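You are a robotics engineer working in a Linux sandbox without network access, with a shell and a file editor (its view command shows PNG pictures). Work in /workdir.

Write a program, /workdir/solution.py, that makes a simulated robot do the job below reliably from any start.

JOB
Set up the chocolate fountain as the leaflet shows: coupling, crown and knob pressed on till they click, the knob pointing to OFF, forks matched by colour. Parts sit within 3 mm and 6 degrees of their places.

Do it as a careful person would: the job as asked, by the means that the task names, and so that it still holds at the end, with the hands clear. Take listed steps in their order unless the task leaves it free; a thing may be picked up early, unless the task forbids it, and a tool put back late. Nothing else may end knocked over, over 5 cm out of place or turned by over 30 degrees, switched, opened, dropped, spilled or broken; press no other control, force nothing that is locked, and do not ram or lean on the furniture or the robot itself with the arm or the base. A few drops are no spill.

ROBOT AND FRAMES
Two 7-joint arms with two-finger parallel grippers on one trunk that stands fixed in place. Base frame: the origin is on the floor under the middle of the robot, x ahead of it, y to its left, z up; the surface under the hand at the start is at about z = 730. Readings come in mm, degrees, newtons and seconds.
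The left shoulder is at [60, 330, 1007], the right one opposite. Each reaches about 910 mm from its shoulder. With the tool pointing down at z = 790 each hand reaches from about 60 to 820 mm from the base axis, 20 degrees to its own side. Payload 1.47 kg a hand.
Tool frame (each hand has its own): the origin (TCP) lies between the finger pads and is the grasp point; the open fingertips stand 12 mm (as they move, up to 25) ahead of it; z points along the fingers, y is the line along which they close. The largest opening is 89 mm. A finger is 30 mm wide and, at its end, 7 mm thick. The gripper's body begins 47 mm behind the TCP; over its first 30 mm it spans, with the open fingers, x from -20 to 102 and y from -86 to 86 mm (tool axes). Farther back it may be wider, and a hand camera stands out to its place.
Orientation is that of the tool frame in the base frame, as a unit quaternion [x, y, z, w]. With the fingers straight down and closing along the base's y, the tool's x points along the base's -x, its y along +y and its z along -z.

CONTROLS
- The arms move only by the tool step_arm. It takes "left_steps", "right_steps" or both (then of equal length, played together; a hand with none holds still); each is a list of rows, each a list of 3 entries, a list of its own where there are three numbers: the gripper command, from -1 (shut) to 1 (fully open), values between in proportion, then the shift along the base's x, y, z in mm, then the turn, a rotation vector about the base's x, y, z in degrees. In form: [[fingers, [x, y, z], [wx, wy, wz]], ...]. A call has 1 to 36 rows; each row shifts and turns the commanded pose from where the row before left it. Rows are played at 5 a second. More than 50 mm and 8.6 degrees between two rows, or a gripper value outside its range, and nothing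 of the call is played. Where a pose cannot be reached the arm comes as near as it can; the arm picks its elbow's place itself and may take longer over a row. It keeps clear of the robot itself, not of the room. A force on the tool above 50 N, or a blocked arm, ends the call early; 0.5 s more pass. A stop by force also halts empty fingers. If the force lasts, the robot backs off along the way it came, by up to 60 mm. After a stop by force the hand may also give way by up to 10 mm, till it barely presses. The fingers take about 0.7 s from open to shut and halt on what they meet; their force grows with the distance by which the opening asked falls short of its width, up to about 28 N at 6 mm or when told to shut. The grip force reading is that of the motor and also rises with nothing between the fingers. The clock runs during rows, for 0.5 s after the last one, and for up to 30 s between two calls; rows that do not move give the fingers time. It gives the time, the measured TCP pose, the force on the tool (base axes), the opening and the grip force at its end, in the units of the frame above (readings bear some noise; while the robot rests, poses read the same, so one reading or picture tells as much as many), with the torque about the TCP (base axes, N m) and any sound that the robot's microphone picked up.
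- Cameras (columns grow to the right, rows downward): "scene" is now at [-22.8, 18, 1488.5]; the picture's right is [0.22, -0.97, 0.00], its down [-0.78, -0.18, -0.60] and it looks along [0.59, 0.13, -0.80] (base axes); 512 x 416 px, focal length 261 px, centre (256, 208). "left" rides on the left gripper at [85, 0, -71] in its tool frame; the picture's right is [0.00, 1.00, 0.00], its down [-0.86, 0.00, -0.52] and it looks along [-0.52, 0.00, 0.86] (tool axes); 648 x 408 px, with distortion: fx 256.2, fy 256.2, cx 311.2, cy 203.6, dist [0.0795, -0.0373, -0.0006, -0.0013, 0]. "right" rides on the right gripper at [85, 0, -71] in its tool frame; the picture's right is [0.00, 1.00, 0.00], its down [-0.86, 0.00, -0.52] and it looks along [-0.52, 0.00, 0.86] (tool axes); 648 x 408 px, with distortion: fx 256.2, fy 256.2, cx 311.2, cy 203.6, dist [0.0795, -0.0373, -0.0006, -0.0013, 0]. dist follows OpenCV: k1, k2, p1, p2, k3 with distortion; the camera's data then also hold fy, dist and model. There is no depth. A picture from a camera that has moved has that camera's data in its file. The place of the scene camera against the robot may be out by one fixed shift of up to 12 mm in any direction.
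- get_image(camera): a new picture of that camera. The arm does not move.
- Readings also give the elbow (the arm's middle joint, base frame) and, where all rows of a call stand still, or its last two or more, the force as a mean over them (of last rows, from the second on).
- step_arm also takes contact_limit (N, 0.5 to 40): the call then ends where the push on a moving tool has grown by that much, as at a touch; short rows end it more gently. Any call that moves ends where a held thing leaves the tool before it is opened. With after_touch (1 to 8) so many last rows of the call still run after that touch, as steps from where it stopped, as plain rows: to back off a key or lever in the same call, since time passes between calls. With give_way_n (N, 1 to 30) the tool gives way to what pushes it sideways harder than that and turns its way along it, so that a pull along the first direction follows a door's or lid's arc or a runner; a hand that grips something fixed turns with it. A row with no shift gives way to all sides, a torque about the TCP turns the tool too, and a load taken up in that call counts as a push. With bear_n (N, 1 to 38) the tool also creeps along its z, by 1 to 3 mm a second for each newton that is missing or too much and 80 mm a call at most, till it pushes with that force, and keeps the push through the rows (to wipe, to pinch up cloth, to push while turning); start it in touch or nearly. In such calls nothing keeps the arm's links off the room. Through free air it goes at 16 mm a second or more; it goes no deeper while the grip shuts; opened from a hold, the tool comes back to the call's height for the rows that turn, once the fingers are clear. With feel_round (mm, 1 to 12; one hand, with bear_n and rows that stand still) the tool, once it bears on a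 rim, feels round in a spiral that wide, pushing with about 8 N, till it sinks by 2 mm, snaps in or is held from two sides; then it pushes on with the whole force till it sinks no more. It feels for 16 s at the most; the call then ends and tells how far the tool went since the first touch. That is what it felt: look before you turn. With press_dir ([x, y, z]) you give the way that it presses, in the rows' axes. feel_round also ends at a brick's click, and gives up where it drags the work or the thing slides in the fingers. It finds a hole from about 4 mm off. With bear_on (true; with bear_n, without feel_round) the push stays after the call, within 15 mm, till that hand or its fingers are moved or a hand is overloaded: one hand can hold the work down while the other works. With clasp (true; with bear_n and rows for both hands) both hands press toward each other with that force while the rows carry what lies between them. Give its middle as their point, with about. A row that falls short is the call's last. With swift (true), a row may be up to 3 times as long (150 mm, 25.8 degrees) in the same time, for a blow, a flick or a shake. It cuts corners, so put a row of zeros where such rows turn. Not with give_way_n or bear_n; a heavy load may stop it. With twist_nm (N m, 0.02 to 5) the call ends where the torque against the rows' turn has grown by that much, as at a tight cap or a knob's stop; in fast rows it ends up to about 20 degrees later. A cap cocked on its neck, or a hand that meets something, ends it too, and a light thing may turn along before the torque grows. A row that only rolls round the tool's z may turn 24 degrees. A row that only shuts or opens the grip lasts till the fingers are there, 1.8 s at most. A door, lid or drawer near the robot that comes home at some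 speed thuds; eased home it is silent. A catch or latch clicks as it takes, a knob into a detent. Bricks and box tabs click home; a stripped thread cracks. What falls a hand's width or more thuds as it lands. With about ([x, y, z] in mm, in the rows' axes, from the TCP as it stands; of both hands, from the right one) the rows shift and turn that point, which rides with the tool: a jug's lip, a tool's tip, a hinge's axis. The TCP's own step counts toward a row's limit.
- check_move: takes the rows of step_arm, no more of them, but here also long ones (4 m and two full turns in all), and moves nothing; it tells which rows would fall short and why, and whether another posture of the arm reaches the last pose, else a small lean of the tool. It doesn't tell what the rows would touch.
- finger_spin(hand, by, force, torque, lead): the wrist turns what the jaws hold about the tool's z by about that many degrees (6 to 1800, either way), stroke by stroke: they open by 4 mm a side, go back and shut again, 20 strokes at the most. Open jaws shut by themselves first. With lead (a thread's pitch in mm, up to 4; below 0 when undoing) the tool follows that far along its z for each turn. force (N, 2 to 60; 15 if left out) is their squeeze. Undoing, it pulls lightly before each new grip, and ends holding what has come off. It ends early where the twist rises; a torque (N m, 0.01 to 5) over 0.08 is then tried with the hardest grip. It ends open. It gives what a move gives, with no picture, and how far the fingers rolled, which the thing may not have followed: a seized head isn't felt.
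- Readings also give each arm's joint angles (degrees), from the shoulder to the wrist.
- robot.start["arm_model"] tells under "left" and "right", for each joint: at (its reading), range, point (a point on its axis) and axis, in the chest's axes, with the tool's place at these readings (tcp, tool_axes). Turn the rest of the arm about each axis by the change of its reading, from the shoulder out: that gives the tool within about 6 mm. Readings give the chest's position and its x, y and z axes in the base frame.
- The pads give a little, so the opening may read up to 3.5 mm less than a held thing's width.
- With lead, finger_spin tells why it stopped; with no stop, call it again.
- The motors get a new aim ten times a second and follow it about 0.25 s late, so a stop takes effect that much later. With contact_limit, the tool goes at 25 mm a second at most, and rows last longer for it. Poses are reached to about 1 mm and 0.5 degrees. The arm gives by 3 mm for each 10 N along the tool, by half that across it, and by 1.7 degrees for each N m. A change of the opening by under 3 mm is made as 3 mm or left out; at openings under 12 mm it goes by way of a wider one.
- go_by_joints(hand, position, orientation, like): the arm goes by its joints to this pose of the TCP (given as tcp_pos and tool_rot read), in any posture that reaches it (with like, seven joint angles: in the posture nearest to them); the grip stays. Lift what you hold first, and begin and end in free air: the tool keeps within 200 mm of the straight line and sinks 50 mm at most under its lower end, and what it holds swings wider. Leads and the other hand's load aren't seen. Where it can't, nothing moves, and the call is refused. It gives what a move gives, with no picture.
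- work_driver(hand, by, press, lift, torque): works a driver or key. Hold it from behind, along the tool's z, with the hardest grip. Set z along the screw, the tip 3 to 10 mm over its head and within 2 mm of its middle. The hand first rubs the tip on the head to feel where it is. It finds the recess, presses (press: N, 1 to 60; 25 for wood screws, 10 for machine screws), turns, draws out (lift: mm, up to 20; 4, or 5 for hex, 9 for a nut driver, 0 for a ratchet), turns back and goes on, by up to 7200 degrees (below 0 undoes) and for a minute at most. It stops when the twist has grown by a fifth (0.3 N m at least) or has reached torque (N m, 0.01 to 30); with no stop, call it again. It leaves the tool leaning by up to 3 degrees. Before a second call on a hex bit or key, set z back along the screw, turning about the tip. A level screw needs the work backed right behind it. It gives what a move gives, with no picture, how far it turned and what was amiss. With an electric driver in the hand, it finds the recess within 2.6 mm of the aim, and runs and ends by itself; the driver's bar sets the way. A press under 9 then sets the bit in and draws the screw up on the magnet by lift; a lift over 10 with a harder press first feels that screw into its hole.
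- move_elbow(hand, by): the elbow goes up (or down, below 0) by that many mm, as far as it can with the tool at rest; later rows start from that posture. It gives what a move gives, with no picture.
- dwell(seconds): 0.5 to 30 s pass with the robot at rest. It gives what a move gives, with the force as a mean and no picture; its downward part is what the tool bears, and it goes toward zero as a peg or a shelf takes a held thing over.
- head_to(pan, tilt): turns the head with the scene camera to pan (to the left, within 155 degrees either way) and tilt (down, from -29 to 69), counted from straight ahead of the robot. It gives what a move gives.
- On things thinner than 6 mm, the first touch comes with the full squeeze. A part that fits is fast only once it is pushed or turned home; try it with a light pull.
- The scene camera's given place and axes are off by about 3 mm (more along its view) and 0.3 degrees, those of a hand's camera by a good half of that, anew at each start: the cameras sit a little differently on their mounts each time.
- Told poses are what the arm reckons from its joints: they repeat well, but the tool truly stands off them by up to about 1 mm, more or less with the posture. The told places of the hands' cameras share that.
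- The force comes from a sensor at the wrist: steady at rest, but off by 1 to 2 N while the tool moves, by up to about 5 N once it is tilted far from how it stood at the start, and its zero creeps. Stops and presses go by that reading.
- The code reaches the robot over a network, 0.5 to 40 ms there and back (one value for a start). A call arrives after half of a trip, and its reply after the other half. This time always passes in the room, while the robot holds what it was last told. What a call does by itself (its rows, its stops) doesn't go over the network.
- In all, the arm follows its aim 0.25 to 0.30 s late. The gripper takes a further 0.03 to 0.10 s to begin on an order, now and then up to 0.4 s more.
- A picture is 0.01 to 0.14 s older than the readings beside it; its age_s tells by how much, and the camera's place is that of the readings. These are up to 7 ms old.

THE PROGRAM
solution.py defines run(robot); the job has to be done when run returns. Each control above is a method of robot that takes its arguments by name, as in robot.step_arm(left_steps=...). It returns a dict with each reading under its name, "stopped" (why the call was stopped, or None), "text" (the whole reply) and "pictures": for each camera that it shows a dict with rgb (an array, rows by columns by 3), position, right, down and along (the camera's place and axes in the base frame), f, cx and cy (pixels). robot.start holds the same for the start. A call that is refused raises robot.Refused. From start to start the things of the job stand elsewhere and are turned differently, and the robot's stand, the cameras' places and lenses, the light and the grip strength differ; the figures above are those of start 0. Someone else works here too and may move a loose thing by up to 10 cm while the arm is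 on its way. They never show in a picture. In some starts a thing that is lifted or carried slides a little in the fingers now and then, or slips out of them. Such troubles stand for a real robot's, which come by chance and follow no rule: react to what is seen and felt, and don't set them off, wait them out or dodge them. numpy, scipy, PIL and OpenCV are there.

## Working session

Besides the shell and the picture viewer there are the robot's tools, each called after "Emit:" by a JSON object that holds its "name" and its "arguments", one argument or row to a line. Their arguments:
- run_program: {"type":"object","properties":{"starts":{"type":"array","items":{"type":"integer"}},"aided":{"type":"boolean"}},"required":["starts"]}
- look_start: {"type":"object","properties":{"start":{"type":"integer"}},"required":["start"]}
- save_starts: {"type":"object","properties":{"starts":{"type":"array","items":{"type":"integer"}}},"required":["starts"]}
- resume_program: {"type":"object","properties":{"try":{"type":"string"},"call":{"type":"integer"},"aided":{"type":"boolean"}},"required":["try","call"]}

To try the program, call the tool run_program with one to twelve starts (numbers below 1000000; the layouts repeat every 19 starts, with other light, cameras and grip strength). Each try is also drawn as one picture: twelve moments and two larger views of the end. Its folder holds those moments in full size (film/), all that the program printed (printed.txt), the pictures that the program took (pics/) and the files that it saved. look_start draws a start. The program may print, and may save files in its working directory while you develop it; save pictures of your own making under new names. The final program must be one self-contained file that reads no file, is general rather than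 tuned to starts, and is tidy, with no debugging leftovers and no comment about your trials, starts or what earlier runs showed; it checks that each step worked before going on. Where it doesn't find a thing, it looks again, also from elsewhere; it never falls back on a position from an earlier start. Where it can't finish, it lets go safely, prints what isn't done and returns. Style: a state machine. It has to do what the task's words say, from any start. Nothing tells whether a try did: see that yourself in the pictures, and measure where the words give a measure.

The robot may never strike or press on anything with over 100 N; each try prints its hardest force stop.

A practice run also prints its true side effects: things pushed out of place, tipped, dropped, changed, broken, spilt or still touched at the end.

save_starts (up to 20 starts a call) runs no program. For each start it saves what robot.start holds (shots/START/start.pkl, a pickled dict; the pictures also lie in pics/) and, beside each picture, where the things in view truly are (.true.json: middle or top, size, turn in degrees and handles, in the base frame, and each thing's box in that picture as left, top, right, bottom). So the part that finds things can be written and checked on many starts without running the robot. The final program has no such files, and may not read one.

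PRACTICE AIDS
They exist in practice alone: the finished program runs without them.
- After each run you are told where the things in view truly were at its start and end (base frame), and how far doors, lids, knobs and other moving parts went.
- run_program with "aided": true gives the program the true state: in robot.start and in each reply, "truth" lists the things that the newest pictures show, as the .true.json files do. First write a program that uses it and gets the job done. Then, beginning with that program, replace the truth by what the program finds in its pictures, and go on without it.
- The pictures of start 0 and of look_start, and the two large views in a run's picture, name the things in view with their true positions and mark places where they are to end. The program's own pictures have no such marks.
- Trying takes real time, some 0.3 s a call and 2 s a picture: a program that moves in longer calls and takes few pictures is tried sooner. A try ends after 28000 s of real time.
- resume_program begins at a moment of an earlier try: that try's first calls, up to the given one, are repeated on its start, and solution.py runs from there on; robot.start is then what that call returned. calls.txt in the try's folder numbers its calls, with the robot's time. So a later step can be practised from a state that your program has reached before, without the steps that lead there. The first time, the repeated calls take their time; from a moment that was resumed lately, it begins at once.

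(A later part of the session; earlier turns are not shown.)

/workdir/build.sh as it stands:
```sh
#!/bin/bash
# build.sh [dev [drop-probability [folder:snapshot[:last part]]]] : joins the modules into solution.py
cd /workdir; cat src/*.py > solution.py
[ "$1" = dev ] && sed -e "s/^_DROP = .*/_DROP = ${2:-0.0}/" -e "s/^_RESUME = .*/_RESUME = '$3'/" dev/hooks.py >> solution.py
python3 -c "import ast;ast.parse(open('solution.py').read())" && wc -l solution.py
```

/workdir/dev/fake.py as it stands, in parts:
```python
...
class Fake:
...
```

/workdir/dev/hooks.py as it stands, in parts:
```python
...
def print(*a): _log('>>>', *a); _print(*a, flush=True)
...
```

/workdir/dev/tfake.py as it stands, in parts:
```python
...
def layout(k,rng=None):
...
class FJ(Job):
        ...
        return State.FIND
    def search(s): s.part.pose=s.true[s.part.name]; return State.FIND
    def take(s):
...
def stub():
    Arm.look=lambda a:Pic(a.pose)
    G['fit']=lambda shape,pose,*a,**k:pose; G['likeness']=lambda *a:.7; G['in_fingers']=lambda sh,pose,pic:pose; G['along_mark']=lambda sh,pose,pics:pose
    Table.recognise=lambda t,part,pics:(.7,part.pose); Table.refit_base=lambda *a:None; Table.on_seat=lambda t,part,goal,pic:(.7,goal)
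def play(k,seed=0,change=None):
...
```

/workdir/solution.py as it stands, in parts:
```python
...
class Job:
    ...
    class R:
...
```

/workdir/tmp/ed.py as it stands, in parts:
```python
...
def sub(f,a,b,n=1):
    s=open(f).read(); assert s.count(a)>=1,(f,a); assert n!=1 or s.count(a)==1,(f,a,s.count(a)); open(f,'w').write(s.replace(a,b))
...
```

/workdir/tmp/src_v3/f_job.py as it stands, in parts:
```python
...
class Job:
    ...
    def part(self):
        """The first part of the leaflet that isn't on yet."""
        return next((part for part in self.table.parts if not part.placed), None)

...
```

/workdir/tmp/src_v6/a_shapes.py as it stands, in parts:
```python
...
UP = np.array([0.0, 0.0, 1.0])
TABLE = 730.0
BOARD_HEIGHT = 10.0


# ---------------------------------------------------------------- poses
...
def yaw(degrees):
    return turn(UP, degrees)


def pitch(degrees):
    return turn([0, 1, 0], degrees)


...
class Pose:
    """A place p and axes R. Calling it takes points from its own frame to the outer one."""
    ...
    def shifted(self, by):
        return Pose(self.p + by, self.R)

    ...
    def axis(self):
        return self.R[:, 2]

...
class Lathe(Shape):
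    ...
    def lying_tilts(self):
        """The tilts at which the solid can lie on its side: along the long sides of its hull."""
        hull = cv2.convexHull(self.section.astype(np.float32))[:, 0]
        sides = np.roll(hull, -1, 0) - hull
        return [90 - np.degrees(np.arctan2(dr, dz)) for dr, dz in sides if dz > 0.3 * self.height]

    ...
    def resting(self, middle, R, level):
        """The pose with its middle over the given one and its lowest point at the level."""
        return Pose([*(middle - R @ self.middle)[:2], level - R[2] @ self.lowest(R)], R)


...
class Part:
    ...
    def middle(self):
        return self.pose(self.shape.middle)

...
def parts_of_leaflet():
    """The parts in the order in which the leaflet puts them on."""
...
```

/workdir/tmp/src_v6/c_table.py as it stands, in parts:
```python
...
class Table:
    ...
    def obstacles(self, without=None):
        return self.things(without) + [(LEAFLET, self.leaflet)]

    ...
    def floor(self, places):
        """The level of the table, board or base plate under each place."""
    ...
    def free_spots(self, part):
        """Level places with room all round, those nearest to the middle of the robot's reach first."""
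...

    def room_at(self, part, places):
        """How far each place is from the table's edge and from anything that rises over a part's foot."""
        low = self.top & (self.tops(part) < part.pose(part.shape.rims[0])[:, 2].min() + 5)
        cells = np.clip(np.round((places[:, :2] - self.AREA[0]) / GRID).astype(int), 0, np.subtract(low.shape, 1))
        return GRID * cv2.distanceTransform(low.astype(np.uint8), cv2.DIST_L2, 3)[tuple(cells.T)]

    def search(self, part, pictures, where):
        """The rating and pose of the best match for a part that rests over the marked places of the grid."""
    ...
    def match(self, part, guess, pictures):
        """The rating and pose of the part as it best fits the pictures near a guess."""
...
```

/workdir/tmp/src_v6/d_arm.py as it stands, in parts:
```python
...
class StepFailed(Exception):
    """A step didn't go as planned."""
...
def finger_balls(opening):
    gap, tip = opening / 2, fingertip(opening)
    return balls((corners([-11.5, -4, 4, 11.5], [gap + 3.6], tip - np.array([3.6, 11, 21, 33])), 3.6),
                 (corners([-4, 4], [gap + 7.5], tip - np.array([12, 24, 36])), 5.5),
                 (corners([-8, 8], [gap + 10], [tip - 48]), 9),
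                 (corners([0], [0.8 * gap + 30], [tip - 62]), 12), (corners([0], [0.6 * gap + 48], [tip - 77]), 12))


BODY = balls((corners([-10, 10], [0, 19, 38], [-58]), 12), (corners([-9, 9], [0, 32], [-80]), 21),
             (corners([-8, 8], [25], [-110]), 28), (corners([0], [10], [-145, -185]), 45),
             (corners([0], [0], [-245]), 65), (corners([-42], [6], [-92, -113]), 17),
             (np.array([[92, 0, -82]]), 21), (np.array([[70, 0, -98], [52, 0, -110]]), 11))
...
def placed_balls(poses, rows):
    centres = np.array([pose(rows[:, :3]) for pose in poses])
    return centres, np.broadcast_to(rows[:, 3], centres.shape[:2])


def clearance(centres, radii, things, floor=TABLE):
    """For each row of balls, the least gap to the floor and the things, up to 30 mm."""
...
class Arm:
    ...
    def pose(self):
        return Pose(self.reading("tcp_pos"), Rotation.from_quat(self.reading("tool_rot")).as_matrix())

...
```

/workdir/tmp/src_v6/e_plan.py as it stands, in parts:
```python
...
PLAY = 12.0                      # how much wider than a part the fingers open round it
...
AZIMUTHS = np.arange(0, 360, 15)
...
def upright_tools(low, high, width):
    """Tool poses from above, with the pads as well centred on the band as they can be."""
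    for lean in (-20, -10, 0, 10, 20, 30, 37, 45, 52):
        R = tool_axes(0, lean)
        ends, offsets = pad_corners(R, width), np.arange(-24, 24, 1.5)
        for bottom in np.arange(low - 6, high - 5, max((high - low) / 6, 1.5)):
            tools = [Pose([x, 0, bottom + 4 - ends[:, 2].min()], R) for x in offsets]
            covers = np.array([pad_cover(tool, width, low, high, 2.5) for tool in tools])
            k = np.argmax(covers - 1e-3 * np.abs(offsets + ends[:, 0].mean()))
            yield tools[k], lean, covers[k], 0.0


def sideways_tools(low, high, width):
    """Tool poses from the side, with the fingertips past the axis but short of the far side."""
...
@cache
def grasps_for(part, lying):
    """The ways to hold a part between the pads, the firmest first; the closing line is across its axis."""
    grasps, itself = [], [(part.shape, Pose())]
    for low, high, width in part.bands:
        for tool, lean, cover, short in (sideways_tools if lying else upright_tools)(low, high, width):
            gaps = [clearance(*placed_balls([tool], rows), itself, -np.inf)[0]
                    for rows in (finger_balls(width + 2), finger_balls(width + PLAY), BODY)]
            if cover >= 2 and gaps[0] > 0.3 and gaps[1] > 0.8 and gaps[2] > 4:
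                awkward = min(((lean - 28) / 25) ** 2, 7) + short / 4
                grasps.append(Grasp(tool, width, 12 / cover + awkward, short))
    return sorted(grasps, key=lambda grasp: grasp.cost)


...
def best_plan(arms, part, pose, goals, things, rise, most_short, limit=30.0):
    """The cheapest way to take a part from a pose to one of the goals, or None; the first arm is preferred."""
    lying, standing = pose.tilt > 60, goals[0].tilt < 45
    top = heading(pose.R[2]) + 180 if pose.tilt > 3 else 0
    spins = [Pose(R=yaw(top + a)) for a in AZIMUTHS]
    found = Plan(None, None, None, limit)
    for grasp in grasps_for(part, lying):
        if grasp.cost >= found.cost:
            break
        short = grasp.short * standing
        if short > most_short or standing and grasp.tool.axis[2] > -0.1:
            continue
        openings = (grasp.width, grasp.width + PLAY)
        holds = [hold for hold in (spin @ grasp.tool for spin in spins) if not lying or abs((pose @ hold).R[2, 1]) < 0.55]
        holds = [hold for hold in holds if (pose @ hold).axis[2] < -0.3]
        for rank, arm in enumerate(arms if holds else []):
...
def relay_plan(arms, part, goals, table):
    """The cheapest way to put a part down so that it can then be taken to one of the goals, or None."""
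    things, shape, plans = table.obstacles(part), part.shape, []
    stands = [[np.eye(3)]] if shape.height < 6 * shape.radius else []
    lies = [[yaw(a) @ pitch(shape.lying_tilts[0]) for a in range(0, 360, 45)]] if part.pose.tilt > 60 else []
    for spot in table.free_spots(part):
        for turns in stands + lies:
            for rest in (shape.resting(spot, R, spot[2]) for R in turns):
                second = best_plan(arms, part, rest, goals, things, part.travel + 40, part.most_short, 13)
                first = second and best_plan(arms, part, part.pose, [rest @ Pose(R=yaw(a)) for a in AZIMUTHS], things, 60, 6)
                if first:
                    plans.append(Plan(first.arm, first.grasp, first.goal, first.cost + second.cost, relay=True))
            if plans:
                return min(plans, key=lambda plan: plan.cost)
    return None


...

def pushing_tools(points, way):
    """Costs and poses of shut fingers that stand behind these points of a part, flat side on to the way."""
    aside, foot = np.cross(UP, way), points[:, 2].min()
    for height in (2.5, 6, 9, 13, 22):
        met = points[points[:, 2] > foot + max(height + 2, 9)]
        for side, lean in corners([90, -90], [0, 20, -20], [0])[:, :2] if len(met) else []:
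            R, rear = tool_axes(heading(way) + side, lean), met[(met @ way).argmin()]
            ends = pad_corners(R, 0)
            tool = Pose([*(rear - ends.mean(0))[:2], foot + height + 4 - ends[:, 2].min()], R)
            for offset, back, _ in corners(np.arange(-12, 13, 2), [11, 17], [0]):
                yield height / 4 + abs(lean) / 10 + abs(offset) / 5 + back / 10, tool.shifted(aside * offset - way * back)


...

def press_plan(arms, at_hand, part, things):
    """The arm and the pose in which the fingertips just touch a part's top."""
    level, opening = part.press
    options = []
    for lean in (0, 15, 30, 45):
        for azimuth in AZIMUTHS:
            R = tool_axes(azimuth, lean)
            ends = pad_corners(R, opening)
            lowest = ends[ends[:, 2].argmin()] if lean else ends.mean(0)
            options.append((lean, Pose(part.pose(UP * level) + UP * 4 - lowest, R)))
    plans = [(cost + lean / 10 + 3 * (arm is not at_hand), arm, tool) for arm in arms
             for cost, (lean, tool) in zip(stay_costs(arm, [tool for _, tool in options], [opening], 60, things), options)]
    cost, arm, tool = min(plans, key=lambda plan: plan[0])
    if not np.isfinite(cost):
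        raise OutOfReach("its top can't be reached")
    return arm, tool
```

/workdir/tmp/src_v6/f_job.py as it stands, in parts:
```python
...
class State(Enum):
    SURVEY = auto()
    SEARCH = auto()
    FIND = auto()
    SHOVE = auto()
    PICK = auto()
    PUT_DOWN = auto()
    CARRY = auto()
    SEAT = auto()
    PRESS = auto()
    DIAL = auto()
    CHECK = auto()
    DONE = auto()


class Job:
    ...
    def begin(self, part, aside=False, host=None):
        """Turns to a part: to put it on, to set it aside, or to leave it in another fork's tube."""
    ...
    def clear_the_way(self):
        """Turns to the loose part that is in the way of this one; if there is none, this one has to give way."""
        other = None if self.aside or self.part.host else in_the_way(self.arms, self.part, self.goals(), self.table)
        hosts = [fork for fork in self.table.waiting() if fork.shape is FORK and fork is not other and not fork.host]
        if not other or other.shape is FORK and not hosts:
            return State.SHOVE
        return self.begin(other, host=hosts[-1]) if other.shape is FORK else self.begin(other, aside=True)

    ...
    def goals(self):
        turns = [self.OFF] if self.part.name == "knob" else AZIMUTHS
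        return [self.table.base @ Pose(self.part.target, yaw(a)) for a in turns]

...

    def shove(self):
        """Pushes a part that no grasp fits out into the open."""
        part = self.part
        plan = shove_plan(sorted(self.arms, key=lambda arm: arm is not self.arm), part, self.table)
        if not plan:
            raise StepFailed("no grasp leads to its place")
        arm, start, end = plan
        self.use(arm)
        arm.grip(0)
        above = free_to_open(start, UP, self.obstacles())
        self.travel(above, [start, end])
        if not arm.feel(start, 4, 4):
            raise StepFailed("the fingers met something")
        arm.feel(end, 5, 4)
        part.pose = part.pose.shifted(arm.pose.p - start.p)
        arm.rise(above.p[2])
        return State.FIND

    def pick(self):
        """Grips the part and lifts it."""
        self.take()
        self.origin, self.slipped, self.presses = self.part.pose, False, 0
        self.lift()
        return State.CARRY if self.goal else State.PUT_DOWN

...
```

```bash
cd /workdir/runs; python3 - <<'E'
import glob,re,collections
S=collections.defaultdict(list); O=collections.defaultdict(list)
for f in sorted(glob.glob('01[567]_*/log.txt')):
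    cur=None;n=0
    for l in open(f):
        m=re.match(r'([A-Z_]+) (.*?) \[#',l)
        if m:
            if cur and cur[0]=='SEAT': S[cur[1]].append(n+1)
            cur=m.groups(); n=0
        elif 'aim held' in l: n+=1
        elif 'on_seat' in l and cur[1] in('tower','basin','crown','small tier','auger'):
            m=re.search(r'on_seat (\S+) off\[(.*?)\] t(\S+)',l); v=[float(x) for x in m[2].split()]
            if float(m[1])>.3: O[cur[1]].append(f'{v[0]:.1f},{v[1]:.1f}')
for k,v in S.items(): print(k,''.join(map(str,v)))
for k,v in O.items(): print(k,' '.join(v))
E
cd ../dev; python3 view.py 016_23 c 4 77 78 79 95 96 2>&1 | tail -3; cat view.py | head -60
```

```text
knob 1111111161111111111112
coupling 1111111111111111111111
basin 111111111111111111111
auger 111111111111111111111
tower 111111111111111111111
large tier 112111111111111111111
middle tier 1111114211111111111
small tier 11111111111111111111
crown 1111111417731111112111
raspberries 1111114111221111112
marshmallows 1111111612141111111
green fork 4211111111111111111
blue fork 11111111111511111
yellow fork 1111111111111111
red fork 21111111111111111
basin 0.2,-0.5 1.0,0.6 -0.4,-0.7 0.5,0.1 0.3,0.2 1.2,0.1 0.5,-0.2 0.6,0.3 0.5,-0.2 0.4,-0.4 -0.5,0.9 -0.4,-0.0 0.6,-0.0 0.3,0.1 0.0,-0.8 0.3,-0.3 0.5,-0.4 0.3,-0.3 0.1,-0.6 -0.2,0.1 -0.7,-0.0
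auger 0.3,-0.7 -0.1,-0.5 0.3,0.5 -0.1,-0.1 0.1,0.0 1.0,0.3 0.2,-0.6 -0.0,0.5 -0.3,-0.2 0.2,0.2 -0.4,-0.3 0.4,-0.1 0.0,0.5 0.1,0.6 0.1,0.1 0.2,-0.2 0.5,-0.5 -0.2,0.0 -0.4,0.4 0.4,0.5 0.7,-0.8
tower 0.4,0.4 0.6,0.3 0.9,0.5 0.1,-2.4 0.7,1.1 0.3,0.3 1.9,-1.0 0.3,1.1 -1.0,-1.3 -1.0,-0.2 -0.7,-0.1 0.6,0.7 -0.4,1.3 -0.2,-1.7 -0.1,-0.1 -0.5,0.1 0.2,0.4 1.1,-2.6 0.2,0.5 0.1,0.7 1.6,-0.5
small tier 0.2,-0.0 0.3,-0.2 -0.3,0.2 0.1,0.3 0.1,0.3 -0.2,0.9 -0.9,1.0 -1.2,-0.8 0.2,0.8 -1.3,0.9 0.1,1.2 -0.3,1.3 0.4,0.1 -0.2,-0.6 -0.2,0.2 0.8,0.7 -0.5,0.2 -0.5,1.1 0.3,0.4 -0.0,0.5
crown 0.2,0.2 -0.4,0.3 -0.6,0.9 0.7,1.1 -0.4,0.4 0.4,1.9 -1.0,0.7 -1.1,0.5 -0.7,-0.4 -1.0,1.8 -0.1,1.7 -0.2,1.5 0.1,1.1 -0.5,-0.2 0.3,0.2 -0.2,1.0 -0.7,-0.1 0.5,0.9 -0.2,-0.4 0.7,-0.5 -0.1,0.7 0.0,0.3
from core import *
NAME={'knob':'control knob','coupling':'drive coupling','basin':'fountain basin','auger':'fountain auger','tower':'fountain tower','crown':'fountain crown','raspberries':'cup of raspberries','marshmallows':'cup of marshmallows'}
def P(x): return x and Pose(*x)
def rundir(r):
    return r if os.path.isdir(r) else sorted(glob.glob(f'/workdir/runs/{int(r.split("_")[0]):03d}_start{r.split("_")[1] if "_" in r else "*"}'))[0]
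def get(r,n,cal=None):
    f=glob.glob(f'{rundir(r)}/p{n:03d}_*.pkl')[0]; d=pickle.load(open(f,'rb')); data=dict(d['data']); data['rgb']=cv2.imdecode(data['rgb'],1)
    pic=Picture(data,Pose(*d['tool']),d['opening'],cal or Calibration(*d['cal'])); pic.d=d; pic.name=os.path.basename(f)[:-4]; pic.truth=d['truth']; pic.data=data
    tb=Table(); tb.base=P(d['base']); tb.boards=[(s,P(b)) for s,b in zip((FORK_BOARD,TIER_BOARD),d['boards'])]
    for p,(n_,pose,placed,seat) in zip(tb.parts,d['parts']): p.pose,p.placed,p.seat=P(pose),placed,seat
    pic.table=tb; pic.part=next((p for p in tb.parts if p.name==d['part']),None); pic.held=P(d['held']); pic.goal=P(d['goal'])
    return pic
def true_for(pic,part,near=None):
    T=[t for t in pic.truth or [] if t['name']==NAME.get(part.name,'fondue fork' if 'fork' in part.name else part.name)]
    return min(T,key=lambda t:np.linalg.norm(np.array(t['centre'])-(near if near is not None else 0)),default=None)
if __name__=='__main__':
    # view.py run mode cols n n n ...   mode: f(ull) p(lain full) c(rop with overlay) r(aw crop)
    r,mode,cols=sys.argv[1],sys.argv[2],int(sys.argv[3]); ims=[]
    for n in sys.argv[4:]:
        rr=r
        if ':' in n: rr,n=n.split(':')
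        pic=get(rr,int(n)); part=pic.part; items=[]
        pose=pic.tool@pic.held if pic.held else part and part.pose
        if pose: items.append((part.shape,pose))
        if mode in 'fp':
            if pic.table.base: items.append((BASE,pic.table.base))
            ims.append(overlay(pic,items if mode=='f' else [],(0,0,648,408),1 if cols<3 else .7,label=pic.name))
        else:
            c=pic.project(pose(part.shape.middle)); rad=min(part.shape.reach*256/np.linalg.norm(pic.eye-pose(part.shape.middle))*1.3+14,200)
            ims.append(overlay(pic,items if mode=='c' else [],(c[0]-rad,c[1]-rad,c[0]+rad,c[1]+rad),160/rad,label=pic.name))
    mont(ims,'/workdir/tmp/a.png',cols,1)
```

View /workdir/tmp/a.png

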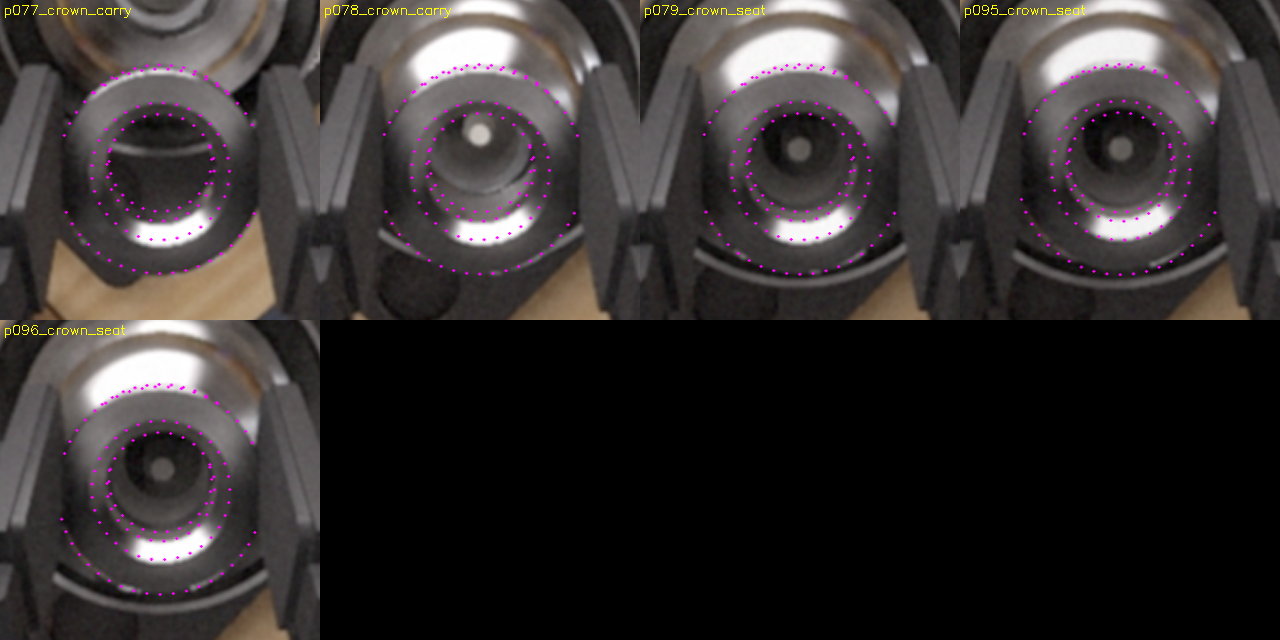

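```bash
cd /workdir/dev; cat core.py | head -40; cat taim.py
```

```text
# loads the source modules into one namespace, plus dev helpers
import os,pickle,sys,glob,json,time
_d=os.path.dirname(os.path.abspath(__file__))
for _f in sorted(glob.glob(_d+'/../src/*.py')): exec(compile(open(_f).read(),_f,'exec'))
sys.path.insert(0,_d+'/../tmp'); from mont import mont
np.set_printoptions(suppress=True,precision=2,linewidth=170)
def load(f,cal=None):
    p=pickle.load(open(f,'rb')); h=p['cam']; r=p['read']
    pic=Picture(p,Pose(r[h+'_tcp_pos'],Rotation.from_quat(r[h+'_tool_rot']).as_matrix()),r[h+'_opening'],cal or Calibration())
    pic.truth=p.get('truth'); pic.name=f; pic.hand=h; pic.read=r
    return pic
def survey_dir(s): return f'{_d}/../runs/00{6 if s<12 else 7}_start{s}'
def overlay(pic,items,box=None,sc=3,others=(),label=None,gamma=.7):
    uvs=[pic.outline(s,p,others)[1] for s,p in items]; uv=np.vstack(uvs) if uvs else np.zeros((0,2))
    if box is None:
        c=pic.project(items[0][1](items[0][0].middle)); r=items[0][0].reach*256/np.linalg.norm(pic.eye-items[0][1].p)*1.25+6
        box=(c[0]-r,c[1]-r,c[0]+r,c[1]+r); sc=sc*100/r/2
    x0,y0,x1,y1=box
    M=np.array([[sc,0,-x0*sc],[0,sc,-y0*sc]],float)
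    im=cv2.warpAffine(pic.rgb[:,:,::-1],M,(int(round((x1-x0)*sc)),int(round((y1-y0)*sc))),flags=cv2.INTER_CUBIC)
    im=np.ascontiguousarray((255*(np.clip(im,0,255)/255.)**gamma).astype(np.uint8))
    for k,uv in enumerate(uvs):
      for u in uv: cv2.circle(im,(int((u[0]-x0)*sc*8),int((u[1]-y0)*sc*8)),7,[(255,0,255),(0,255,0),(255,255,0)][k%3],-1,cv2.LINE_AA,3)
    if label: cv2.putText(im,label,(3,14),0,.45,(0,255,255),1)
    return im
# relative error of the aim, from the aided runs
from core import *
import view,collections
res=collections.defaultdict(list)
for d in sorted(glob.glob('../runs/01[235]_*'))[int(sys.argv[1])::2]:
    r=os.path.basename(d).replace('start',''); fs=sorted(glob.glob(d+'/p[0-9]*.pkl'))
    for a,b,c in zip(fs,fs[1:],fs[2:]):
        if not(a.endswith('pick.pkl') and b.endswith('carry.pkl') and c.endswith('carry.pkl')): continue
        p1,p2=[view.get(r,int(os.path.basename(f)[1:4])) for f in (b,c)]; part=p1.part; sh=part.shape
        if not p1.held or not p2.held: continue
        F=yaw(heading(p2.tool.R[:,1])-90); F=F if F[:,0]@p2.tool.R[:,0]>0 else F@yaw(180)
        T={x['name']:x for x in p2.truth}; h0=p1.held; tp=view.true_for(p2,part,(p2.tool@h0)(sh.middle))
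        if not tp or 'fountain base' not in T or p1.opening<8: continue
        h1=p1.tool.inverse()@in_fingers(sh,p1.tool@h0,p1); h2=p2.tool.inverse()@in_fingers(sh,p2.tool@h1,p2)
        t=p1.table; t.refit_base(p1,[(sh,p1.tool@h1)]); b1=t.base; t.refit_base(p2,[(sh,p2.tool@h2)]); b2=t.base
        tb=np.array(T['fountain base']['centre'])+22.5*b2.R[:,0]; tc=np.array(tp['centre'])-UP*3*(sh is CUP)
        row=dict(run=r,n=b,h=[((p2.tool@h)(sh.middle)-tc)@F for h in (h0,h1,h2)],foot=[((p2.tool@h).p-(p2.tool@h0).p)@F for h in (h1,h2)],b=[(x.p-tb)@F for x in (b1,b2)],tilt=tp['tilt'],side=p2.d['side'])
        if 'tier' in part.name or part.name=='crown':
            tw=t.parts[4]; row['tw']=[]
            for pic,h in ((p1,h1),(p2,h2)):
                others=[(sh,pic.tool@h)]+[(q.shape,q.pose) for q in t.parts if q.placed and q is not tw]
                P=fit(tw.shape,b2@Pose(tw.seat),[pic],(2,2,.3,.3,.3,.01),FINE,others=others)
                row['tw'].append((P(tw.shape.middle)-T['fountain tower']['centre'])@F if 'fountain tower' in T else np.full(3,np.nan))
            row['twb']=(np.array(T['fountain tower']['centre'])-tb)@F if 'fountain tower' in T else np.full(3,np.nan)
        res['fork' if sh is FORK else 'cup' if sh is CUP else 'tier' if 'tier' in part.name else part.name].append(row)
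pickle.dump(dict(res),open(f'../tmp/aim{sys.argv[1]}.pkl','wb'))
```

```bash
cd /workdir/runs; grep -n "NUDGES =" 016_start23/solution.py 017_start203/solution.py; awk '/def seat\(self\)/{f=1} /def press\(self\)/{f=0} f' 016_start23/solution.py; awk '/^SEAT crown/{f=1} /^FIND raspb/{f=0} f' 016_start23/log.txt | grep "step" | sed -e "s/j\[[^]]*\].*//" -e "s/'contact_limit'://" | tr -s ' ' | cut -c1-110
```

```text
016_start23/solution.py:1640:    NUDGES = ((0, 0, 0), (0, 0, 0), (1.3, 0, 0), (-1.3, 0, 0), (0, 1.3, 0), (0, -1.3, 0))
017_start203/solution.py:1640:    NUDGES = np.array([np.zeros(3)] * 2 + [1.3 * yaw(a)[0] for a in (180, 60, 300, 120, 240, 0)])
    def seat(self):
        """Lowers the part onto its seat, presses it home if it clicks, and lets go."""
        arm, part, short = self.arm, self.part, self.plan.grasp.short
        height = part.travel + HOVER - 5
        for nudge in np.array(self.NUDGES) * (1 + self.failures % 2):
            arm.move(self.over_goal(height).shifted(nudge), pace=8)
            arm.feel(self.over_goal(short - 4 - part.drag / 3).shifted(nudge), 4 + part.drag, 1.6)
            self.clicked = bool(part.press) and arm.clicked
            if not self.holds():
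                raise StepFailed("it slipped")
            if self.clicked or self.height_left() < part.most_left:
                break
            height = self.height_left() + 5
            arm.move(arm.pose.shifted(UP * 5))
            self.take_aim()
        else:
            raise StepFailed("it caught on the way down")
        if part.press and not short:
            self.push(self.over_goal(0), (12, 15, 18, 21, 24))
        self.let_go()
        return State.PRESS if part.press and short and not self.clicked else State.CHECK

 #295 546s step l { 4.0} p[484.9 158.7 952.6] F[-0.7 0. -0.5] o43.2 
 #299 550s step l { 4.0} p[485.2 159.3 951.9] F[-0.9 -0.1 0. ] o43.5 
 #303 554s step l { 4.0} p[486.3 158.1 952.5] F[-0.4 -0.3 -0.1] o43.5 
 #307 558s step l { 4.0} p[484.5 159.5 951.8] F[-0.9 0. -0.1] o43.5 
 #311 562s step l { 4.0} p[484.9 160.7 951.1] F[-0.9 0.1 0. ] o43.5 
 #315 565s step l { 4.0} p[485.4 158.2 952.7] F[-0.4 -0.3 0. ] o43.5 
 #324 575s step l { 4.0} p[485.4 158.6 953.1] F[-0.3 -0.3 -0.2] o43.5 
 #328 579s step l { 4.0} p[484. 159.8 952.2] F[-0.4 -0.1 -0.4] o43.5 
 #332 582s step l { 4.0} p[487.9 160. 953. ] F[-0.6 -0.5 0. ] o43.5 
 #336 586s step l { 4.0} p[482.8 160. 951.1] F[-0.4 -0.1 -0.3] o43.5 
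 #340 590s step l { 4.0} p[485. 161.6 950.8] F[-0.4 -0.2 -0.4] o43.5 
 #344 593s step l { 4.0} p[485.6 157.5 952.9] F[-0.2 -0.4 -0.3] o43.5 
 #353 603s step l { 4.0} p[485.7 159. 953. ] F[-0.4 -0.1 -0.1] o43.5 
 #357 607s step l { 4.0} p[484.5 160. 950.8] F[-0.8 0. -0.7] o43.5 
 #361 612s step l { 4.0} p[484.9 159.7 946.2] F[-0.7 0.4 0.3] o43.5 
 #362 614s step l { 12} p[486. 159.8 944.3] F[-2.9 1.3 11.6] o43.5 
```

```bash
cd /workdir/tmp; cat ed.py; python3 - <<'E'
from ed import *
import re
def cut(F,a,b):
    s=open(F).read(); i=s.index(a); j=s.index(b,i); open(F,'w').write(s[:i]+s[j:])
cut(E,'def pushing_tools','def press_plan')
cut(C,'    def room_at','    def search')
cut(F,'    def shove(self)','    def pick(self)')
sub(F,'    SHOVE = auto()\n','')
sub(F,'            return State.SHOVE','            raise StepFailed("no grasp leads to its place")')
sub(F,'Turns to the loose part that is in the way of this one; if there is none, this one has to give way.','Turns to the loose part that is in the way of this one.')
E
cd ../dev; cat > tflip.py <<'E'
from tfake import *
stub()
def flipped(name,tilt,seed):
    def change(job):
        t=job.table; rng=np.random.default_rng(seed)
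        for p in t.parts:
            if p.name==name: job.begin(p); break
            p.pose=t.base@Pose(p.seat); p.placed=True
        spots=t.free_spots(p); s=spots[rng.integers(len(spots))]
        if seed%2: s=np.r_[p.middle[:2],t.floor(p.middle[None])[0]]
        p.pose=p.shape.resting(s,yaw(rng.uniform(0,360))@pitch(tilt if tilt else p.shape.lying_tilts[0]),s[2])
        job.next_part=lambda: State.DONE
    return change
for name,tilt in eval(sys.argv[1]):
    print(name,tilt)
    for k in (0,3,6,9,12,15): play(k,0,flipped(name,tilt,k))
E
export OMP_NUM_THREADS=1; (timeout 550 python3 tflip.py "[('crown',180),('crown',90),('knob',180),('knob',90)]" > ../tmp/f1.txt 2>&1 &  timeout 550 python3 tflip.py "[('small tier',180),('large tier',180),('tower',180),('auger',0),('basin',180)]" > ../tmp/f2.txt 2>&1; wait); cat ../tmp/f1.txt ../tmp/f2.txt | sed -e 's/<Not done: \([a-z ]*\).*>/<next \1>/' -e 's/\(<[a-z ]*: no grasp leads to its place> \)\+/NOGRASP /' | cut -c1-170
```

```text
import re
def sub(f,a,b,n=1):
    s=open(f).read(); assert s.count(a)>=1,(f,a); assert n!=1 or s.count(a)==1,(f,a,s.count(a)); open(f,'w').write(s.replace(a,b))
A,B,C,D,E,F=['/workdir/src/'+x+'.py' for x in ('a_shapes','b_vision','c_table','d_arm','e_plan','f_job')]
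crown 180
0 0 112s sw3 short0 gap30@crown real237 NOGRASP <next crown>
3 0 197s sw17 short0 gap30@crown real235 NOGRASP <next crown>
small tier 180
0 0 133s sw4 short0 gap30@small tier real31 NOGRASP <next small tier>
3 0 180s sw16 short0 gap30@small tier real31 NOGRASP <next small tier>
6 0 129s sw7 short0 gap30@small tier real27 NOGRASP <next small tier>
9 0 112s sw4 short0 gap30@small tier real31 NOGRASP <next small tier>
12 0 159s sw6 short0 gap30@small tier real33 NOGRASP <next small tier>
15 0 133s sw4 short0 gap30@small tier real30 NOGRASP <next small tier>
large tier 180
0 0 108s sw3 short0 gap30@large tier real21 NOGRASP <next large tier>
3 0 115s sw4 short0 gap30@large tier real22 NOGRASP <next large tier>
6 0 116s sw4 short0 gap30@large tier real24 NOGRASP <next large tier>
9 0 122s sw4 short0 gap30@large tier real20 NOGRASP <next large tier>
12 0 124s sw4 short0 gap30@large tier real22 NOGRASP <next large tier>
15 0 116s sw4 short0 gap30@large tier real28 NOGRASP <next large tier>
tower 180
0 0 124s sw6 short0 gap8@tower real7 tow:r14* <next large tier>
3 0 120s sw5 short0 gap8@tower real6 tow:r23* <next large tier>
6 0 128s sw7 short0 gap8@tower real7 tow:r14* <next large tier>
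9 0 125s sw7 short0 gap8@tower real8 tow:r14* <next large tier>
12 0 115s sw5 short1 gap8@tower real7 tow:r15* <next large tier>
15 0 121s sw6 short0 gap18@tower real8 tow:r13* <next large tier>
auger 0
0 0 70s sw4 short1 gap21@auger real2 aug:r9 <next tower>
3 0 61s sw4 short0 gap22@auger real1 <next tower>
6 0 63s sw4 short0 gap16@auger real2 <next tower>
9 0 62s sw5 short0 gap13@auger real2 <next tower>
12 0 69s sw5 short1 gap30@auger real2 <next tower>
15 0 76s sw6 short0 gap27@auger real2 <next tower>
basin 180
0 0 108s sw3 short0 gap30@basin real55 NOGRASP <next basin>
3 0 149s sw10 short0 gap30@basin real61 NOGRASP <next basin>
6 0 133s sw3 short0 gap21@basin real57 NOGRASP <next basin>
```

```bash
cd /workdir/tmp; python3 - <<'E'
from ed import *
sub(E,'''@cache
def grasps_for(part, lying):
    """The ways to hold a part between the pads, the firmest first; the closing line is across its axis."""
    grasps, itself = [], [(part.shape, Pose())]
    for low, high, width in part.bands:
        for tool, lean, cover, short in (sideways_tools if lying else upright_tools)(low, high, width):
''','''def overturned_tools(low, high, width):
    """Tool poses from above for a part that is upside down."""
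    over = Pose(UP * (low + high), pitch(180))
    for tool, lean, *rest in upright_tools(low, high, width):
        yield over @ tool, lean, *rest


@cache
def grasps_for(part, tools):
    """The ways to hold a part between the pads, the firmest first; the closing line is across its axis."""
    grasps, itself = [], [(part.shape, Pose())]
    for low, high, width in part.bands:
        for tool, lean, cover, short in tools(low, high, width):
''')
sub(E,'''    for grasp in grasps_for(part, lying):
''','''    for grasp in grasps_for(part, overturned_tools if pose.tilt > 150 else sideways_tools if lying else upright_tools):
''')
E
cd ../dev; cat > t1.py <<'E'
from core import *
for p in parts_of_leaflet()[:11]: print(p.name,np.round(p.shape.lying_tilts),[len(grasps_for(p,t)) for t in (upright_tools,sideways_tools,overturned_tools)], sorted({round(180-g.tool.tilt) for g in grasps_for(p,overturned_tools)}), sorted({round(180-g.tool.tilt) for g in grasps_for(p,sideways_tools)}))
E
python3 t1.py
export OMP_NUM_THREADS=1; (timeout 400 python3 tflip.py "[('crown',180),('crown',75),('crown',90)]" > ../tmp/f1.txt 2>&1 &  timeout 400 python3 tflip.py "[('knob',180),('knob',90),('tower',180),('coupling',180)]" > ../tmp/f2.txt 2>&1; wait); cat ../tmp/f1.txt ../tmp/f2.txt | sed -e 's/<Not done: \([a-z ]*\).*>/<next \1>/' -e 's/\(<[a-z ]*: no grasp leads to its place> \)\+/NOGRASP /' | cut -c1-170
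```

```text
knob [90.] [62, 116, 62] [128, 135, 143, 150, 160, 170, 180] [50, 55, 60, 70, 80, 95, 110, 125, 135]
coupling [ 90. 116.] [61, 80, 61] [128, 135, 143, 150, 160, 170, 180] [50, 55, 60, 70, 80, 95, 110, 125, 135]
basin [34. 90.] [19, 2, 0] [] [60]
auger [90.] [62, 129, 29] [128, 135, 143, 150, 160, 170, 180] [50, 55, 60, 70, 80, 95, 110, 125, 135]
tower [90. 96.] [86, 163, 0] [] [50, 55, 60, 70, 80, 95, 110, 125, 135]
large tier [143.] [18, 8, 0] [] [55, 60, 70, 80, 95]
middle tier [136.] [19, 10, 0] [] [55, 60, 70, 80, 95]
small tier [126. 127.] [23, 20, 0] [] [50, 55, 60, 70, 80, 95]
crown [75. 90.] [62, 100, 62] [128, 135, 143, 150, 160, 170, 180] [50, 55, 60, 70, 80, 95, 110, 125, 135]
raspberries [83.] [61, 85, 61] [128, 135, 143, 150, 160, 170, 180] [50, 55, 60, 70, 80, 95, 110, 125, 135]
marshmallows [83.] [61, 85, 61] [128, 135, 143, 150, 160, 170, 180] [50, 55, 60, 70, 80, 95, 110, 125, 135]
knob 180
0 0 161s sw3 short0 gap30@knob real359 NOGRASP <next knob>
```

```bash
cd /workdir/dev; cat > t1.py <<'E'
from tfake import *
stub()
k=0
rb=Fake(k); job=FJ(rb); job.rb=rb; job.table=t=layout(k); job.log=[]
for name in ('knob','crown'):
    for p in t.parts:
        if p.name==name: job.begin(p); break
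        p.pose=t.base@Pose(p.seat); p.placed=True
    sh=p.shape; things=t.obstacles(p); spots=t.free_spots(p); print(name,spots, [f'{g.cost:.1f}' for g in grasps_for(p,sideways_tools)][::10])
    p.pose=sh.resting(spots[0],pitch(180),spots[0][2])
    for a in range(0,360,45):
        t0=time.time(); rest=sh.resting(spots[0],yaw(a)@pitch(sh.lying_tilts[0]),spots[0][2])
        s=best_plan(job.arms,p,rest,job.goals(),things,p.travel+40,p.most_short,30); t1=time.time()
        f=best_plan(job.arms,p,p.pose,[rest@Pose(R=yaw(b)) for b in AZIMUTHS],things,60,6)
        d=lambda s:s and f'{s.arm.side} c{s.cost:.1f} g{s.grasp.cost:.1f} lean{180-s.grasp.tool.tilt:.0f} short{s.grasp.short}'
        print(a,d(s),f'{t1-t0:.1f}s |',d(f),f'{time.time()-t1:.1f}s')
E
OMP_NUM_THREADS=1 timeout 500 python3 t1.py
```

```text
knob [[ 510. -342.  730.]
 [ 462. -150.  740.]
 [ 750. -174.  730.]
 [ 630. -198.  740.]] ['2.8', '3.9', '4.8', '5.9', '7.6', '7.9', '8.3', '8.6', '9.0', '9.7', '9.9', '10.8']
0 right c16.1 g4.3 lean60 short3.5 0.2s | None 1.2s
45 right c14.0 g6.2 lean70 short0.0 0.2s | None 1.0s
90 right c13.5 g6.2 lean70 short0.0 0.2s | None 1.0s
135 right c9.2 g3.1 lean60 short0.0 0.2s | None 0.9s
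180 None 0.1s | None 0.9s
225 right c8.5 g2.9 lean55 short0.0 0.2s | None 0.9s
270 right c7.2 g2.9 lean55 short0.0 0.2s | None 1.1s
315 right c8.7 g3.1 lean60 short0.0 0.2s | None 1.1s
crown [[ 462. -102.  740.]
 [ 558. -102.  740.]
 [ 462. -198.  740.]
 [ 558. -198.  740.]] ['2.2', '4.2', '5.7', '7.1', '8.3', '8.3', '8.4', '8.8', '9.8', '10.7']
0 left c3.7 g3.0 lean60 short0.0 0.2s | None 1.3s
45 left c3.6 g2.5 lean55 short0.0 0.2s | None 1.0s
90 right c4.6 g2.2 lean50 short0.0 0.2s | None 1.0s
135 right c4.5 g2.2 lean50 short0.0 0.1s | None 1.0s
180 left c5.3 g2.2 lean50 short0.0 0.2s | None 0.9s
225 left c3.3 g2.2 lean50 short0.0 0.1s | None 0.9s
270 left c3.8 g2.5 lean55 short0.0 0.1s | None 1.0s
315 right c4.4 g2.2 lean50 short0.0 0.2s | None 1.0s
```

```bash
cd /workdir/tmp; python3 - <<'E'
from ed import *
sub(E,'for lean in (-20, -10, 0, 10, 20, 30, 37, 45, 52):','for lean in (-35, -20, -10, 0, 10, 20, 30, 37, 45, 52):')
sub(E,'''    """Tool poses from above for a part that is upside down."""
    over = Pose(UP * (low + high), pitch(180))
''','''    """Tool poses for a part that is upside down: from the side, or from above as if it were upright."""
    yield from sideways_tools(low, high, width)
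    over = Pose(UP * (low + high), pitch(180))
''')
sub(E,'''    lies = [[yaw(a) @ pitch(shape.lying_tilts[0]) for a in range(0, 360, 45)]] if part.pose.tilt > 60 else []
''','''    tilt = min(shape.lying_tilts, key=lambda tilt: abs(tilt - part.pose.tilt))
    lies = [[yaw(a) @ pitch(tilt) for a in range(0, 360, 45)]] if part.pose.tilt > 60 else []
''')
E
cd ../dev; sed -i 's/pitch(sh.lying_tilts\[0\])/pitch(90)/' t1.py;  OMP_NUM_THREADS=1 timeout 500 python3 t1.py
```

```text
knob [[ 510. -342.  730.]
 [ 462. -150.  740.]
 [ 750. -174.  730.]
 [ 630. -198.  740.]] ['2.8', '3.9', '4.8', '5.9', '7.6', '7.9', '8.3', '8.6', '9.0', '9.7', '9.9', '10.8']
0 right c16.1 g4.3 lean60 short3.5 0.1s | None 1.6s
45 right c14.0 g6.2 lean70 short0.0 0.2s | None 1.5s
90 right c13.5 g6.2 lean70 short0.0 0.2s | None 1.4s
135 right c9.2 g3.1 lean60 short0.0 0.2s | None 1.4s
180 None 0.1s | None 1.3s
225 right c8.5 g2.9 lean55 short0.0 0.2s | None 1.4s
270 right c7.2 g2.9 lean55 short0.0 0.2s | None 1.6s
315 right c8.7 g3.1 lean60 short0.0 0.2s | None 1.6s
crown [[ 462. -102.  740.]
 [ 558. -102.  740.]
 [ 462. -198.  740.]
 [ 558. -198.  740.]] ['2.2', '4.2', '5.7', '7.1', '8.3', '8.3', '8.4', '8.8', '9.8', '10.7']
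0 left c5.8 g4.2 lean70 short0.0 0.3s | left c8.6 g4.5 lean128 short0.0 1.5s
45 left c5.5 g4.2 lean70 short0.0 0.2s | left c7.3 g4.5 lean128 short0.0 0.9s
90 left c5.7 g2.5 lean55 short0.0 0.3s | right c9.8 g4.5 lean128 short0.0 1.2s
135 right c4.4 g2.2 lean50 short0.0 0.1s | right c9.6 g4.5 lean128 short0.0 1.1s
180 left c4.8 g2.2 lean50 short0.0 0.1s | right c11.4 g4.5 lean128 short0.0 1.1s
225 left c3.6 g2.5 lean55 short0.0 0.1s | left c11.6 g4.5 lean128 short0.0 1.3s
270 right c5.3 g2.2 lean50 short0.0 0.1s | left c10.4 g4.5 lean128 short0.0 1.3s
315 right c5.1 g2.5 lean55 short0.0 0.1s | right c9.1 g4.5 lean128 short0.0 1.2s
```

```bash
cd /workdir/dev; cat > t2.py <<'E'
from tfake import *
p=parts_of_leaflet()[0]; sh=p.shape
up=sh.resting(np.array([0,0,730.]),pitch(180),730)
side=sh.resting(np.array([0,0,730.]),pitch(90),730)
for g in grasps_for(p,overturned_tools):
    if g.tool.axis[2]<0.3: continue
    fingers=np.vstack([finger_balls(o) for o in (g.width,g.width+PLAY)])
    a=[clearance(*placed_balls([up@g.tool],r),[])[0] for r in (fingers,BODY)]
    if a[0]<1: continue
    o=[]
    for s in (0,180):
        T=side@Pose(R=yaw(s))@g.tool; o.append((round(180-T.tilt),*[round(clearance(*placed_balls([T],r),[])[0],1) for r in (fingers,BODY)]))
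    print(f'{g.cost:.1f}',round(np.degrees(np.arcsin((up@g.tool).R[2,0]))),np.round(a,1),min(o))
E
python3 t2.py | sed 's/np.float64//g' | awk '$2<-15||$2>36'
```

```text
1.2 37 [ 2.8 30. ] (53, (-6.6), (-26.2))
1.6 45 [ 2.8 30. ] (45, (-4.8), (-6.2))
1.6 37 [ 5.8 30. ] (53, (-6.6), (-26.2))
2.0 52 [ 2.8 30. ] (38, (-3.9), (10.4))
2.0 45 [ 5.8 30. ] (45, (-4.8), (-6.2))
2.4 52 [ 5.8 30. ] (38, (-3.9), (10.4))
2.5 37 [ 8.8 30. ] (53, (-6.6), (-26.2))
3.0 45 [ 8.8 30. ] (45, (-4.8), (-6.2))
3.3 52 [ 8.8 30. ] (38, (-3.9), (10.4))
4.7 -20 [ 2.9 30. ] (70, (-8.7), (-12.1))
5.1 -20 [ 5.9 30. ] (70, (-8.7), (-12.1))
5.8 -20 [ 8.9 30. ] (70, (-8.7), (-12.1))
6.1 37 [11.8 30. ] (53, (-6.6), (-26.2))
6.5 52 [11.8 30. ] (38, (-3.9), (10.4))
7.4 -35 [ 2.8 23.7] (55, (-7.7), (18.8))
7.8 -35 [ 5.8 26.7] (55, (-7.7), (18.8))
8.3 -20 [11.9 30. ] (70, (-8.7), (-12.1))
8.7 -35 [ 8.8 29.7] (55, (-7.7), (18.8))
11.8 -35 [11.8 30. ] (55, (-7.7), (18.8))
```

```bash
cd /workdir/tmp; python3 - <<'E'
from ed import *
sub(E,'''    for spot in table.free_spots(part):
''','''    drop = UP * max(20 - shape.radius, 0) * (part.pose.tilt > OVERTURNED)
    for spot in table.free_spots(part):
''')
sub(E,'''                first = second and best_plan(arms, part, part.pose, [rest @ Pose(R=yaw(a)) for a in AZIMUTHS], things, 60, 6)
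''','''                spins = [rest.shifted(drop) @ Pose(R=yaw(a)) for a in AZIMUTHS]
                first = second and best_plan(arms, part, part.pose, spins, things, 60, 6)
''')
sub(E,'''    lying, standing = pose.tilt > 60, goals[0].tilt < 45
''','''    lying, standing = pose.tilt > LYING, goals[0].tilt < 45
    ways = overturned_tools if pose.tilt > OVERTURNED else sideways_tools if lying else upright_tools
''')
sub(E,'grasps_for(part, overturned_tools if pose.tilt > 150 else sideways_tools if lying else upright_tools)','grasps_for(part, ways)')
sub(E,'if part.pose.tilt > 60 else []','if part.pose.tilt > LYING else []')
sub(B,'pose.tilt > 150','pose.tilt > OVERTURNED')
sub(A,'BOARD_HEIGHT = 10.0\n','BOARD_HEIGHT = 10.0\nLYING, OVERTURNED = 60.0, 150.0  # the tilts from which a part lies on its side or on its top\n')
E
cd ../dev; export OMP_NUM_THREADS=1; (timeout 400 python3 tflip.py "[('crown',180),('crown',75),('crown',90)]" > ../tmp/f1.txt 2>&1 &  timeout 400 python3 tflip.py "[('knob',180),('knob',90),('tower',180),('tower',96)]" > ../tmp/f2.txt 2>&1; wait); cat ../tmp/f1.txt ../tmp/f2.txt | sed -e 's/<Not done: \([a-z ]*\).*>/<next \1>/' -e 's/\(<[a-z ]*: no grasp leads to its place> \)\+/NOGRASP /' | cut -c1-170
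```

```text
crown 180
0 0 101s sw5 short0 gap20@crown real12 cro:l13* <next raspberries>
3 0 96s sw6 short0 gap14@crown real10 cro:r12* <next raspberries>
6 0 91s sw5 short0 gap14@crown real12 cro:r12* <next raspberries>
9 0 100s sw6 short0 gap17@crown real11 cro:l11* <next raspberries>
12 0 91s sw5 short0 gap14@crown real12 cro:r11* <next raspberries>
15 0 110s sw8 short0 gap14@crown real12 cro:r15* <next raspberries>
crown 75
0 0 79s sw7 short0 gap30@crown real1 <next raspberries>
3 0 59s sw5 short0 gap30@crown real1 <next raspberries>
6 0 71s sw6 short0 gap30@crown real1 <next raspberries>
9 0 53s sw4 short0 gap30@crown real1 <next raspberries>
12 0 62s sw5 short0 gap30@crown real1 <next raspberries>
15 0 72s sw6 short0 gap30@crown real1 <next raspberries>
crown 90
0 0 80s sw7 short0 gap27@crown real1 <next raspberries>
3 0 60s sw5 short0 gap27@crown real1 <next raspberries>
6 0 71s sw6 short0 gap17@crown real1 <next raspberries>
9 0 54s sw4 short0 gap27@crown real1 <next raspberries>
12 0 64s sw5 short0 gap30@crown real1 <next raspberries>
15 0 73s sw6 short0 gap26@crown real1 <next raspberries>
knob 180
0 0 126s sw7 short0 gap13@knob real10 kno:r17* <next coupling>
3 0 122s sw8 short0 gap21@knob real11 kno:r16* <next coupling>
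6 0 121s sw8 short1 gap23@knob real9 kno:r12* <next coupling>
9 0 114s sw7 short0 gap23@knob real14 kno:r14* <next coupling>
12 0 162s sw9 short1 gap3@knob real14 kno:r14* kno:r9* <next coupling>
15 0 157s sw9 short0 gap10@knob real31 kno:r15* kno:r9* <next coupling>
knob 90
0 0 71s sw4 short0 gap12@knob real1 <next coupling>
3 0 84s sw7 short0 gap21@knob real2 kno:r9 <next coupling>
6 0 76s sw5 short0 gap12@knob real1 kno:r8 <next coupling>
9 0 69s sw5 short0 gap12@knob real1 <next coupling>
12 0 79s sw6 short0 gap12@knob real1 kno:r8 <next coupling>
15 0 87s sw7 short0 gap12@knob real1 kno:r9 <next coupling>
tower 180
0 0 126s sw6 short0 gap8@tower real7 tow:r15* <next large tier>
3 0 122s sw5 short0 gap8@tower real6 tow:r23* <next large tier>
6 0 127s sw7 short0 gap8@tower real7 tow:r15* <next large tier>
9 0 126s sw7 short0 gap8@tower real8 tow:r14* <next large tier>
12 0 114s sw4 short0 gap8@tower real7 tow:r15* <next large tier>
15 0 108s sw4 short0 gap18@tower real8 tow:r14* <next large tier>
tower 96
0 0 80s sw4 short0 gap16@tower real2 <next large tier>
3 0 89s sw7 short0 gap24@tower real2 <next large tier>
6 0 84s sw5 short1 gap17@tower real2 <next large tier>
9 0 69s sw4 short0 gap20@tower real2 <next large tier>
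12 0 120s sw7 short0 gap24@tower real8 tow:r12* <next large tier>
15 0 79s sw5 short0 gap21@tower real2 <next large tier>
```

```bash
cd /workdir; awk '/^FIND crown/{f=1} /^FIND raspb/{f=0} f' runs/017_start203/log.txt | grep -v "step" | cut -c1-150 | head -16; ls runs/017_start203 | grep "^s3[0-3]"; sed -n '320,326p' runs/017_start203/calls.txt; grep -n "#32[1-3] " runs/017_start203/moves.txt | cut -c1-120
```

```text
FIND crown [#308 p78 550s real 1211s]
   search crown 0.58 [ 512.9 -308.4  749.6] t0.0 err[0.9 0.6 0.6] tt0 1s
   recognise crown 0.58 [ 512.9 -308.4  749.6] t0.0 err[0.9 0.6 0.6] tt0 1s
   [ 512.9 -308.4  749.6] t0.0 err[0.9 0.6 0.6] tt0 plan right c1.6 lean20 az15>12 short0.0
PICK crown [#312 p80 554s real 1221s]
    check_move every row is in reach
   [ 512. -309.  749.] t0.2 err[ 0.  0. -0.] tt0 open 43.3 held [-9.1  0.  19.2] [ 19.6   0.3 -53.8]
CARRY crown [#319 p81 564s real 1236s]
   INJECTED DROP of crown at [534.2 -83.1 876.1]
>>> crown: injected drop
SEARCH crown [#323 p81 571s real 1248s]
   search crown 0.54 [ 530.2 -127.2  742.6] t9.7 err[ 0.2 -0.2 -6.4] tt180 4s
   [ 530.2 -127.2  742.6] t9.7 err[ 0.2 -0.2 -6.4] tt180
FIND crown [#331 p85 577s real 1266s]
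   search crown 0.53 [ 529.9 -126.8  738.7] t0.0 err[ -0.1   0.2 -10.3] tt180 1s
   recognise crown 0.53 [ 529.9 -126.8  738.7] t0.0 err[ -0.1   0.2 -10.3] tt180 2s
s301_seat.pkl
s306_check.pkl
s308_find.pkl
s312_pick.pkl
s319_carry.pkl
s323_search.pkl
s331_find.pkl
s335_pick.pkl
320 566.9 s step_arm
321 568.1 s step_arm
322 569.5 s step_arm
323 570.7 s step_arm
324 572.3 s step_arm
325 572.3 s get_image
326 574.0 s step_arm
228:   #321 568s step r  p[537.8 -57.8 918.7] F[ 0.7 -0.4 -0.1] o52.6 j[-43, 40, 85, 119, -64, 54, 60] ['heard: thud']
229:   #322 570s step r  p[537.8 -57.9 918.7] F[ 0.7 -0.3 -0.1] o0.0 j[-43, 40, 85, 119, -64, 54, 60] 
230:   #323 571s step r  p[537.7 -57.7 957.8] F[ 0.6 -0.3 -0.1] o0.0 j[-46, 39, 91, 116, -60, 58, 57] 
```

```bash
cd /workdir; ./build.sh dev 0 017_start203:s323_search:crown
```

```text
2263 solution.py
```

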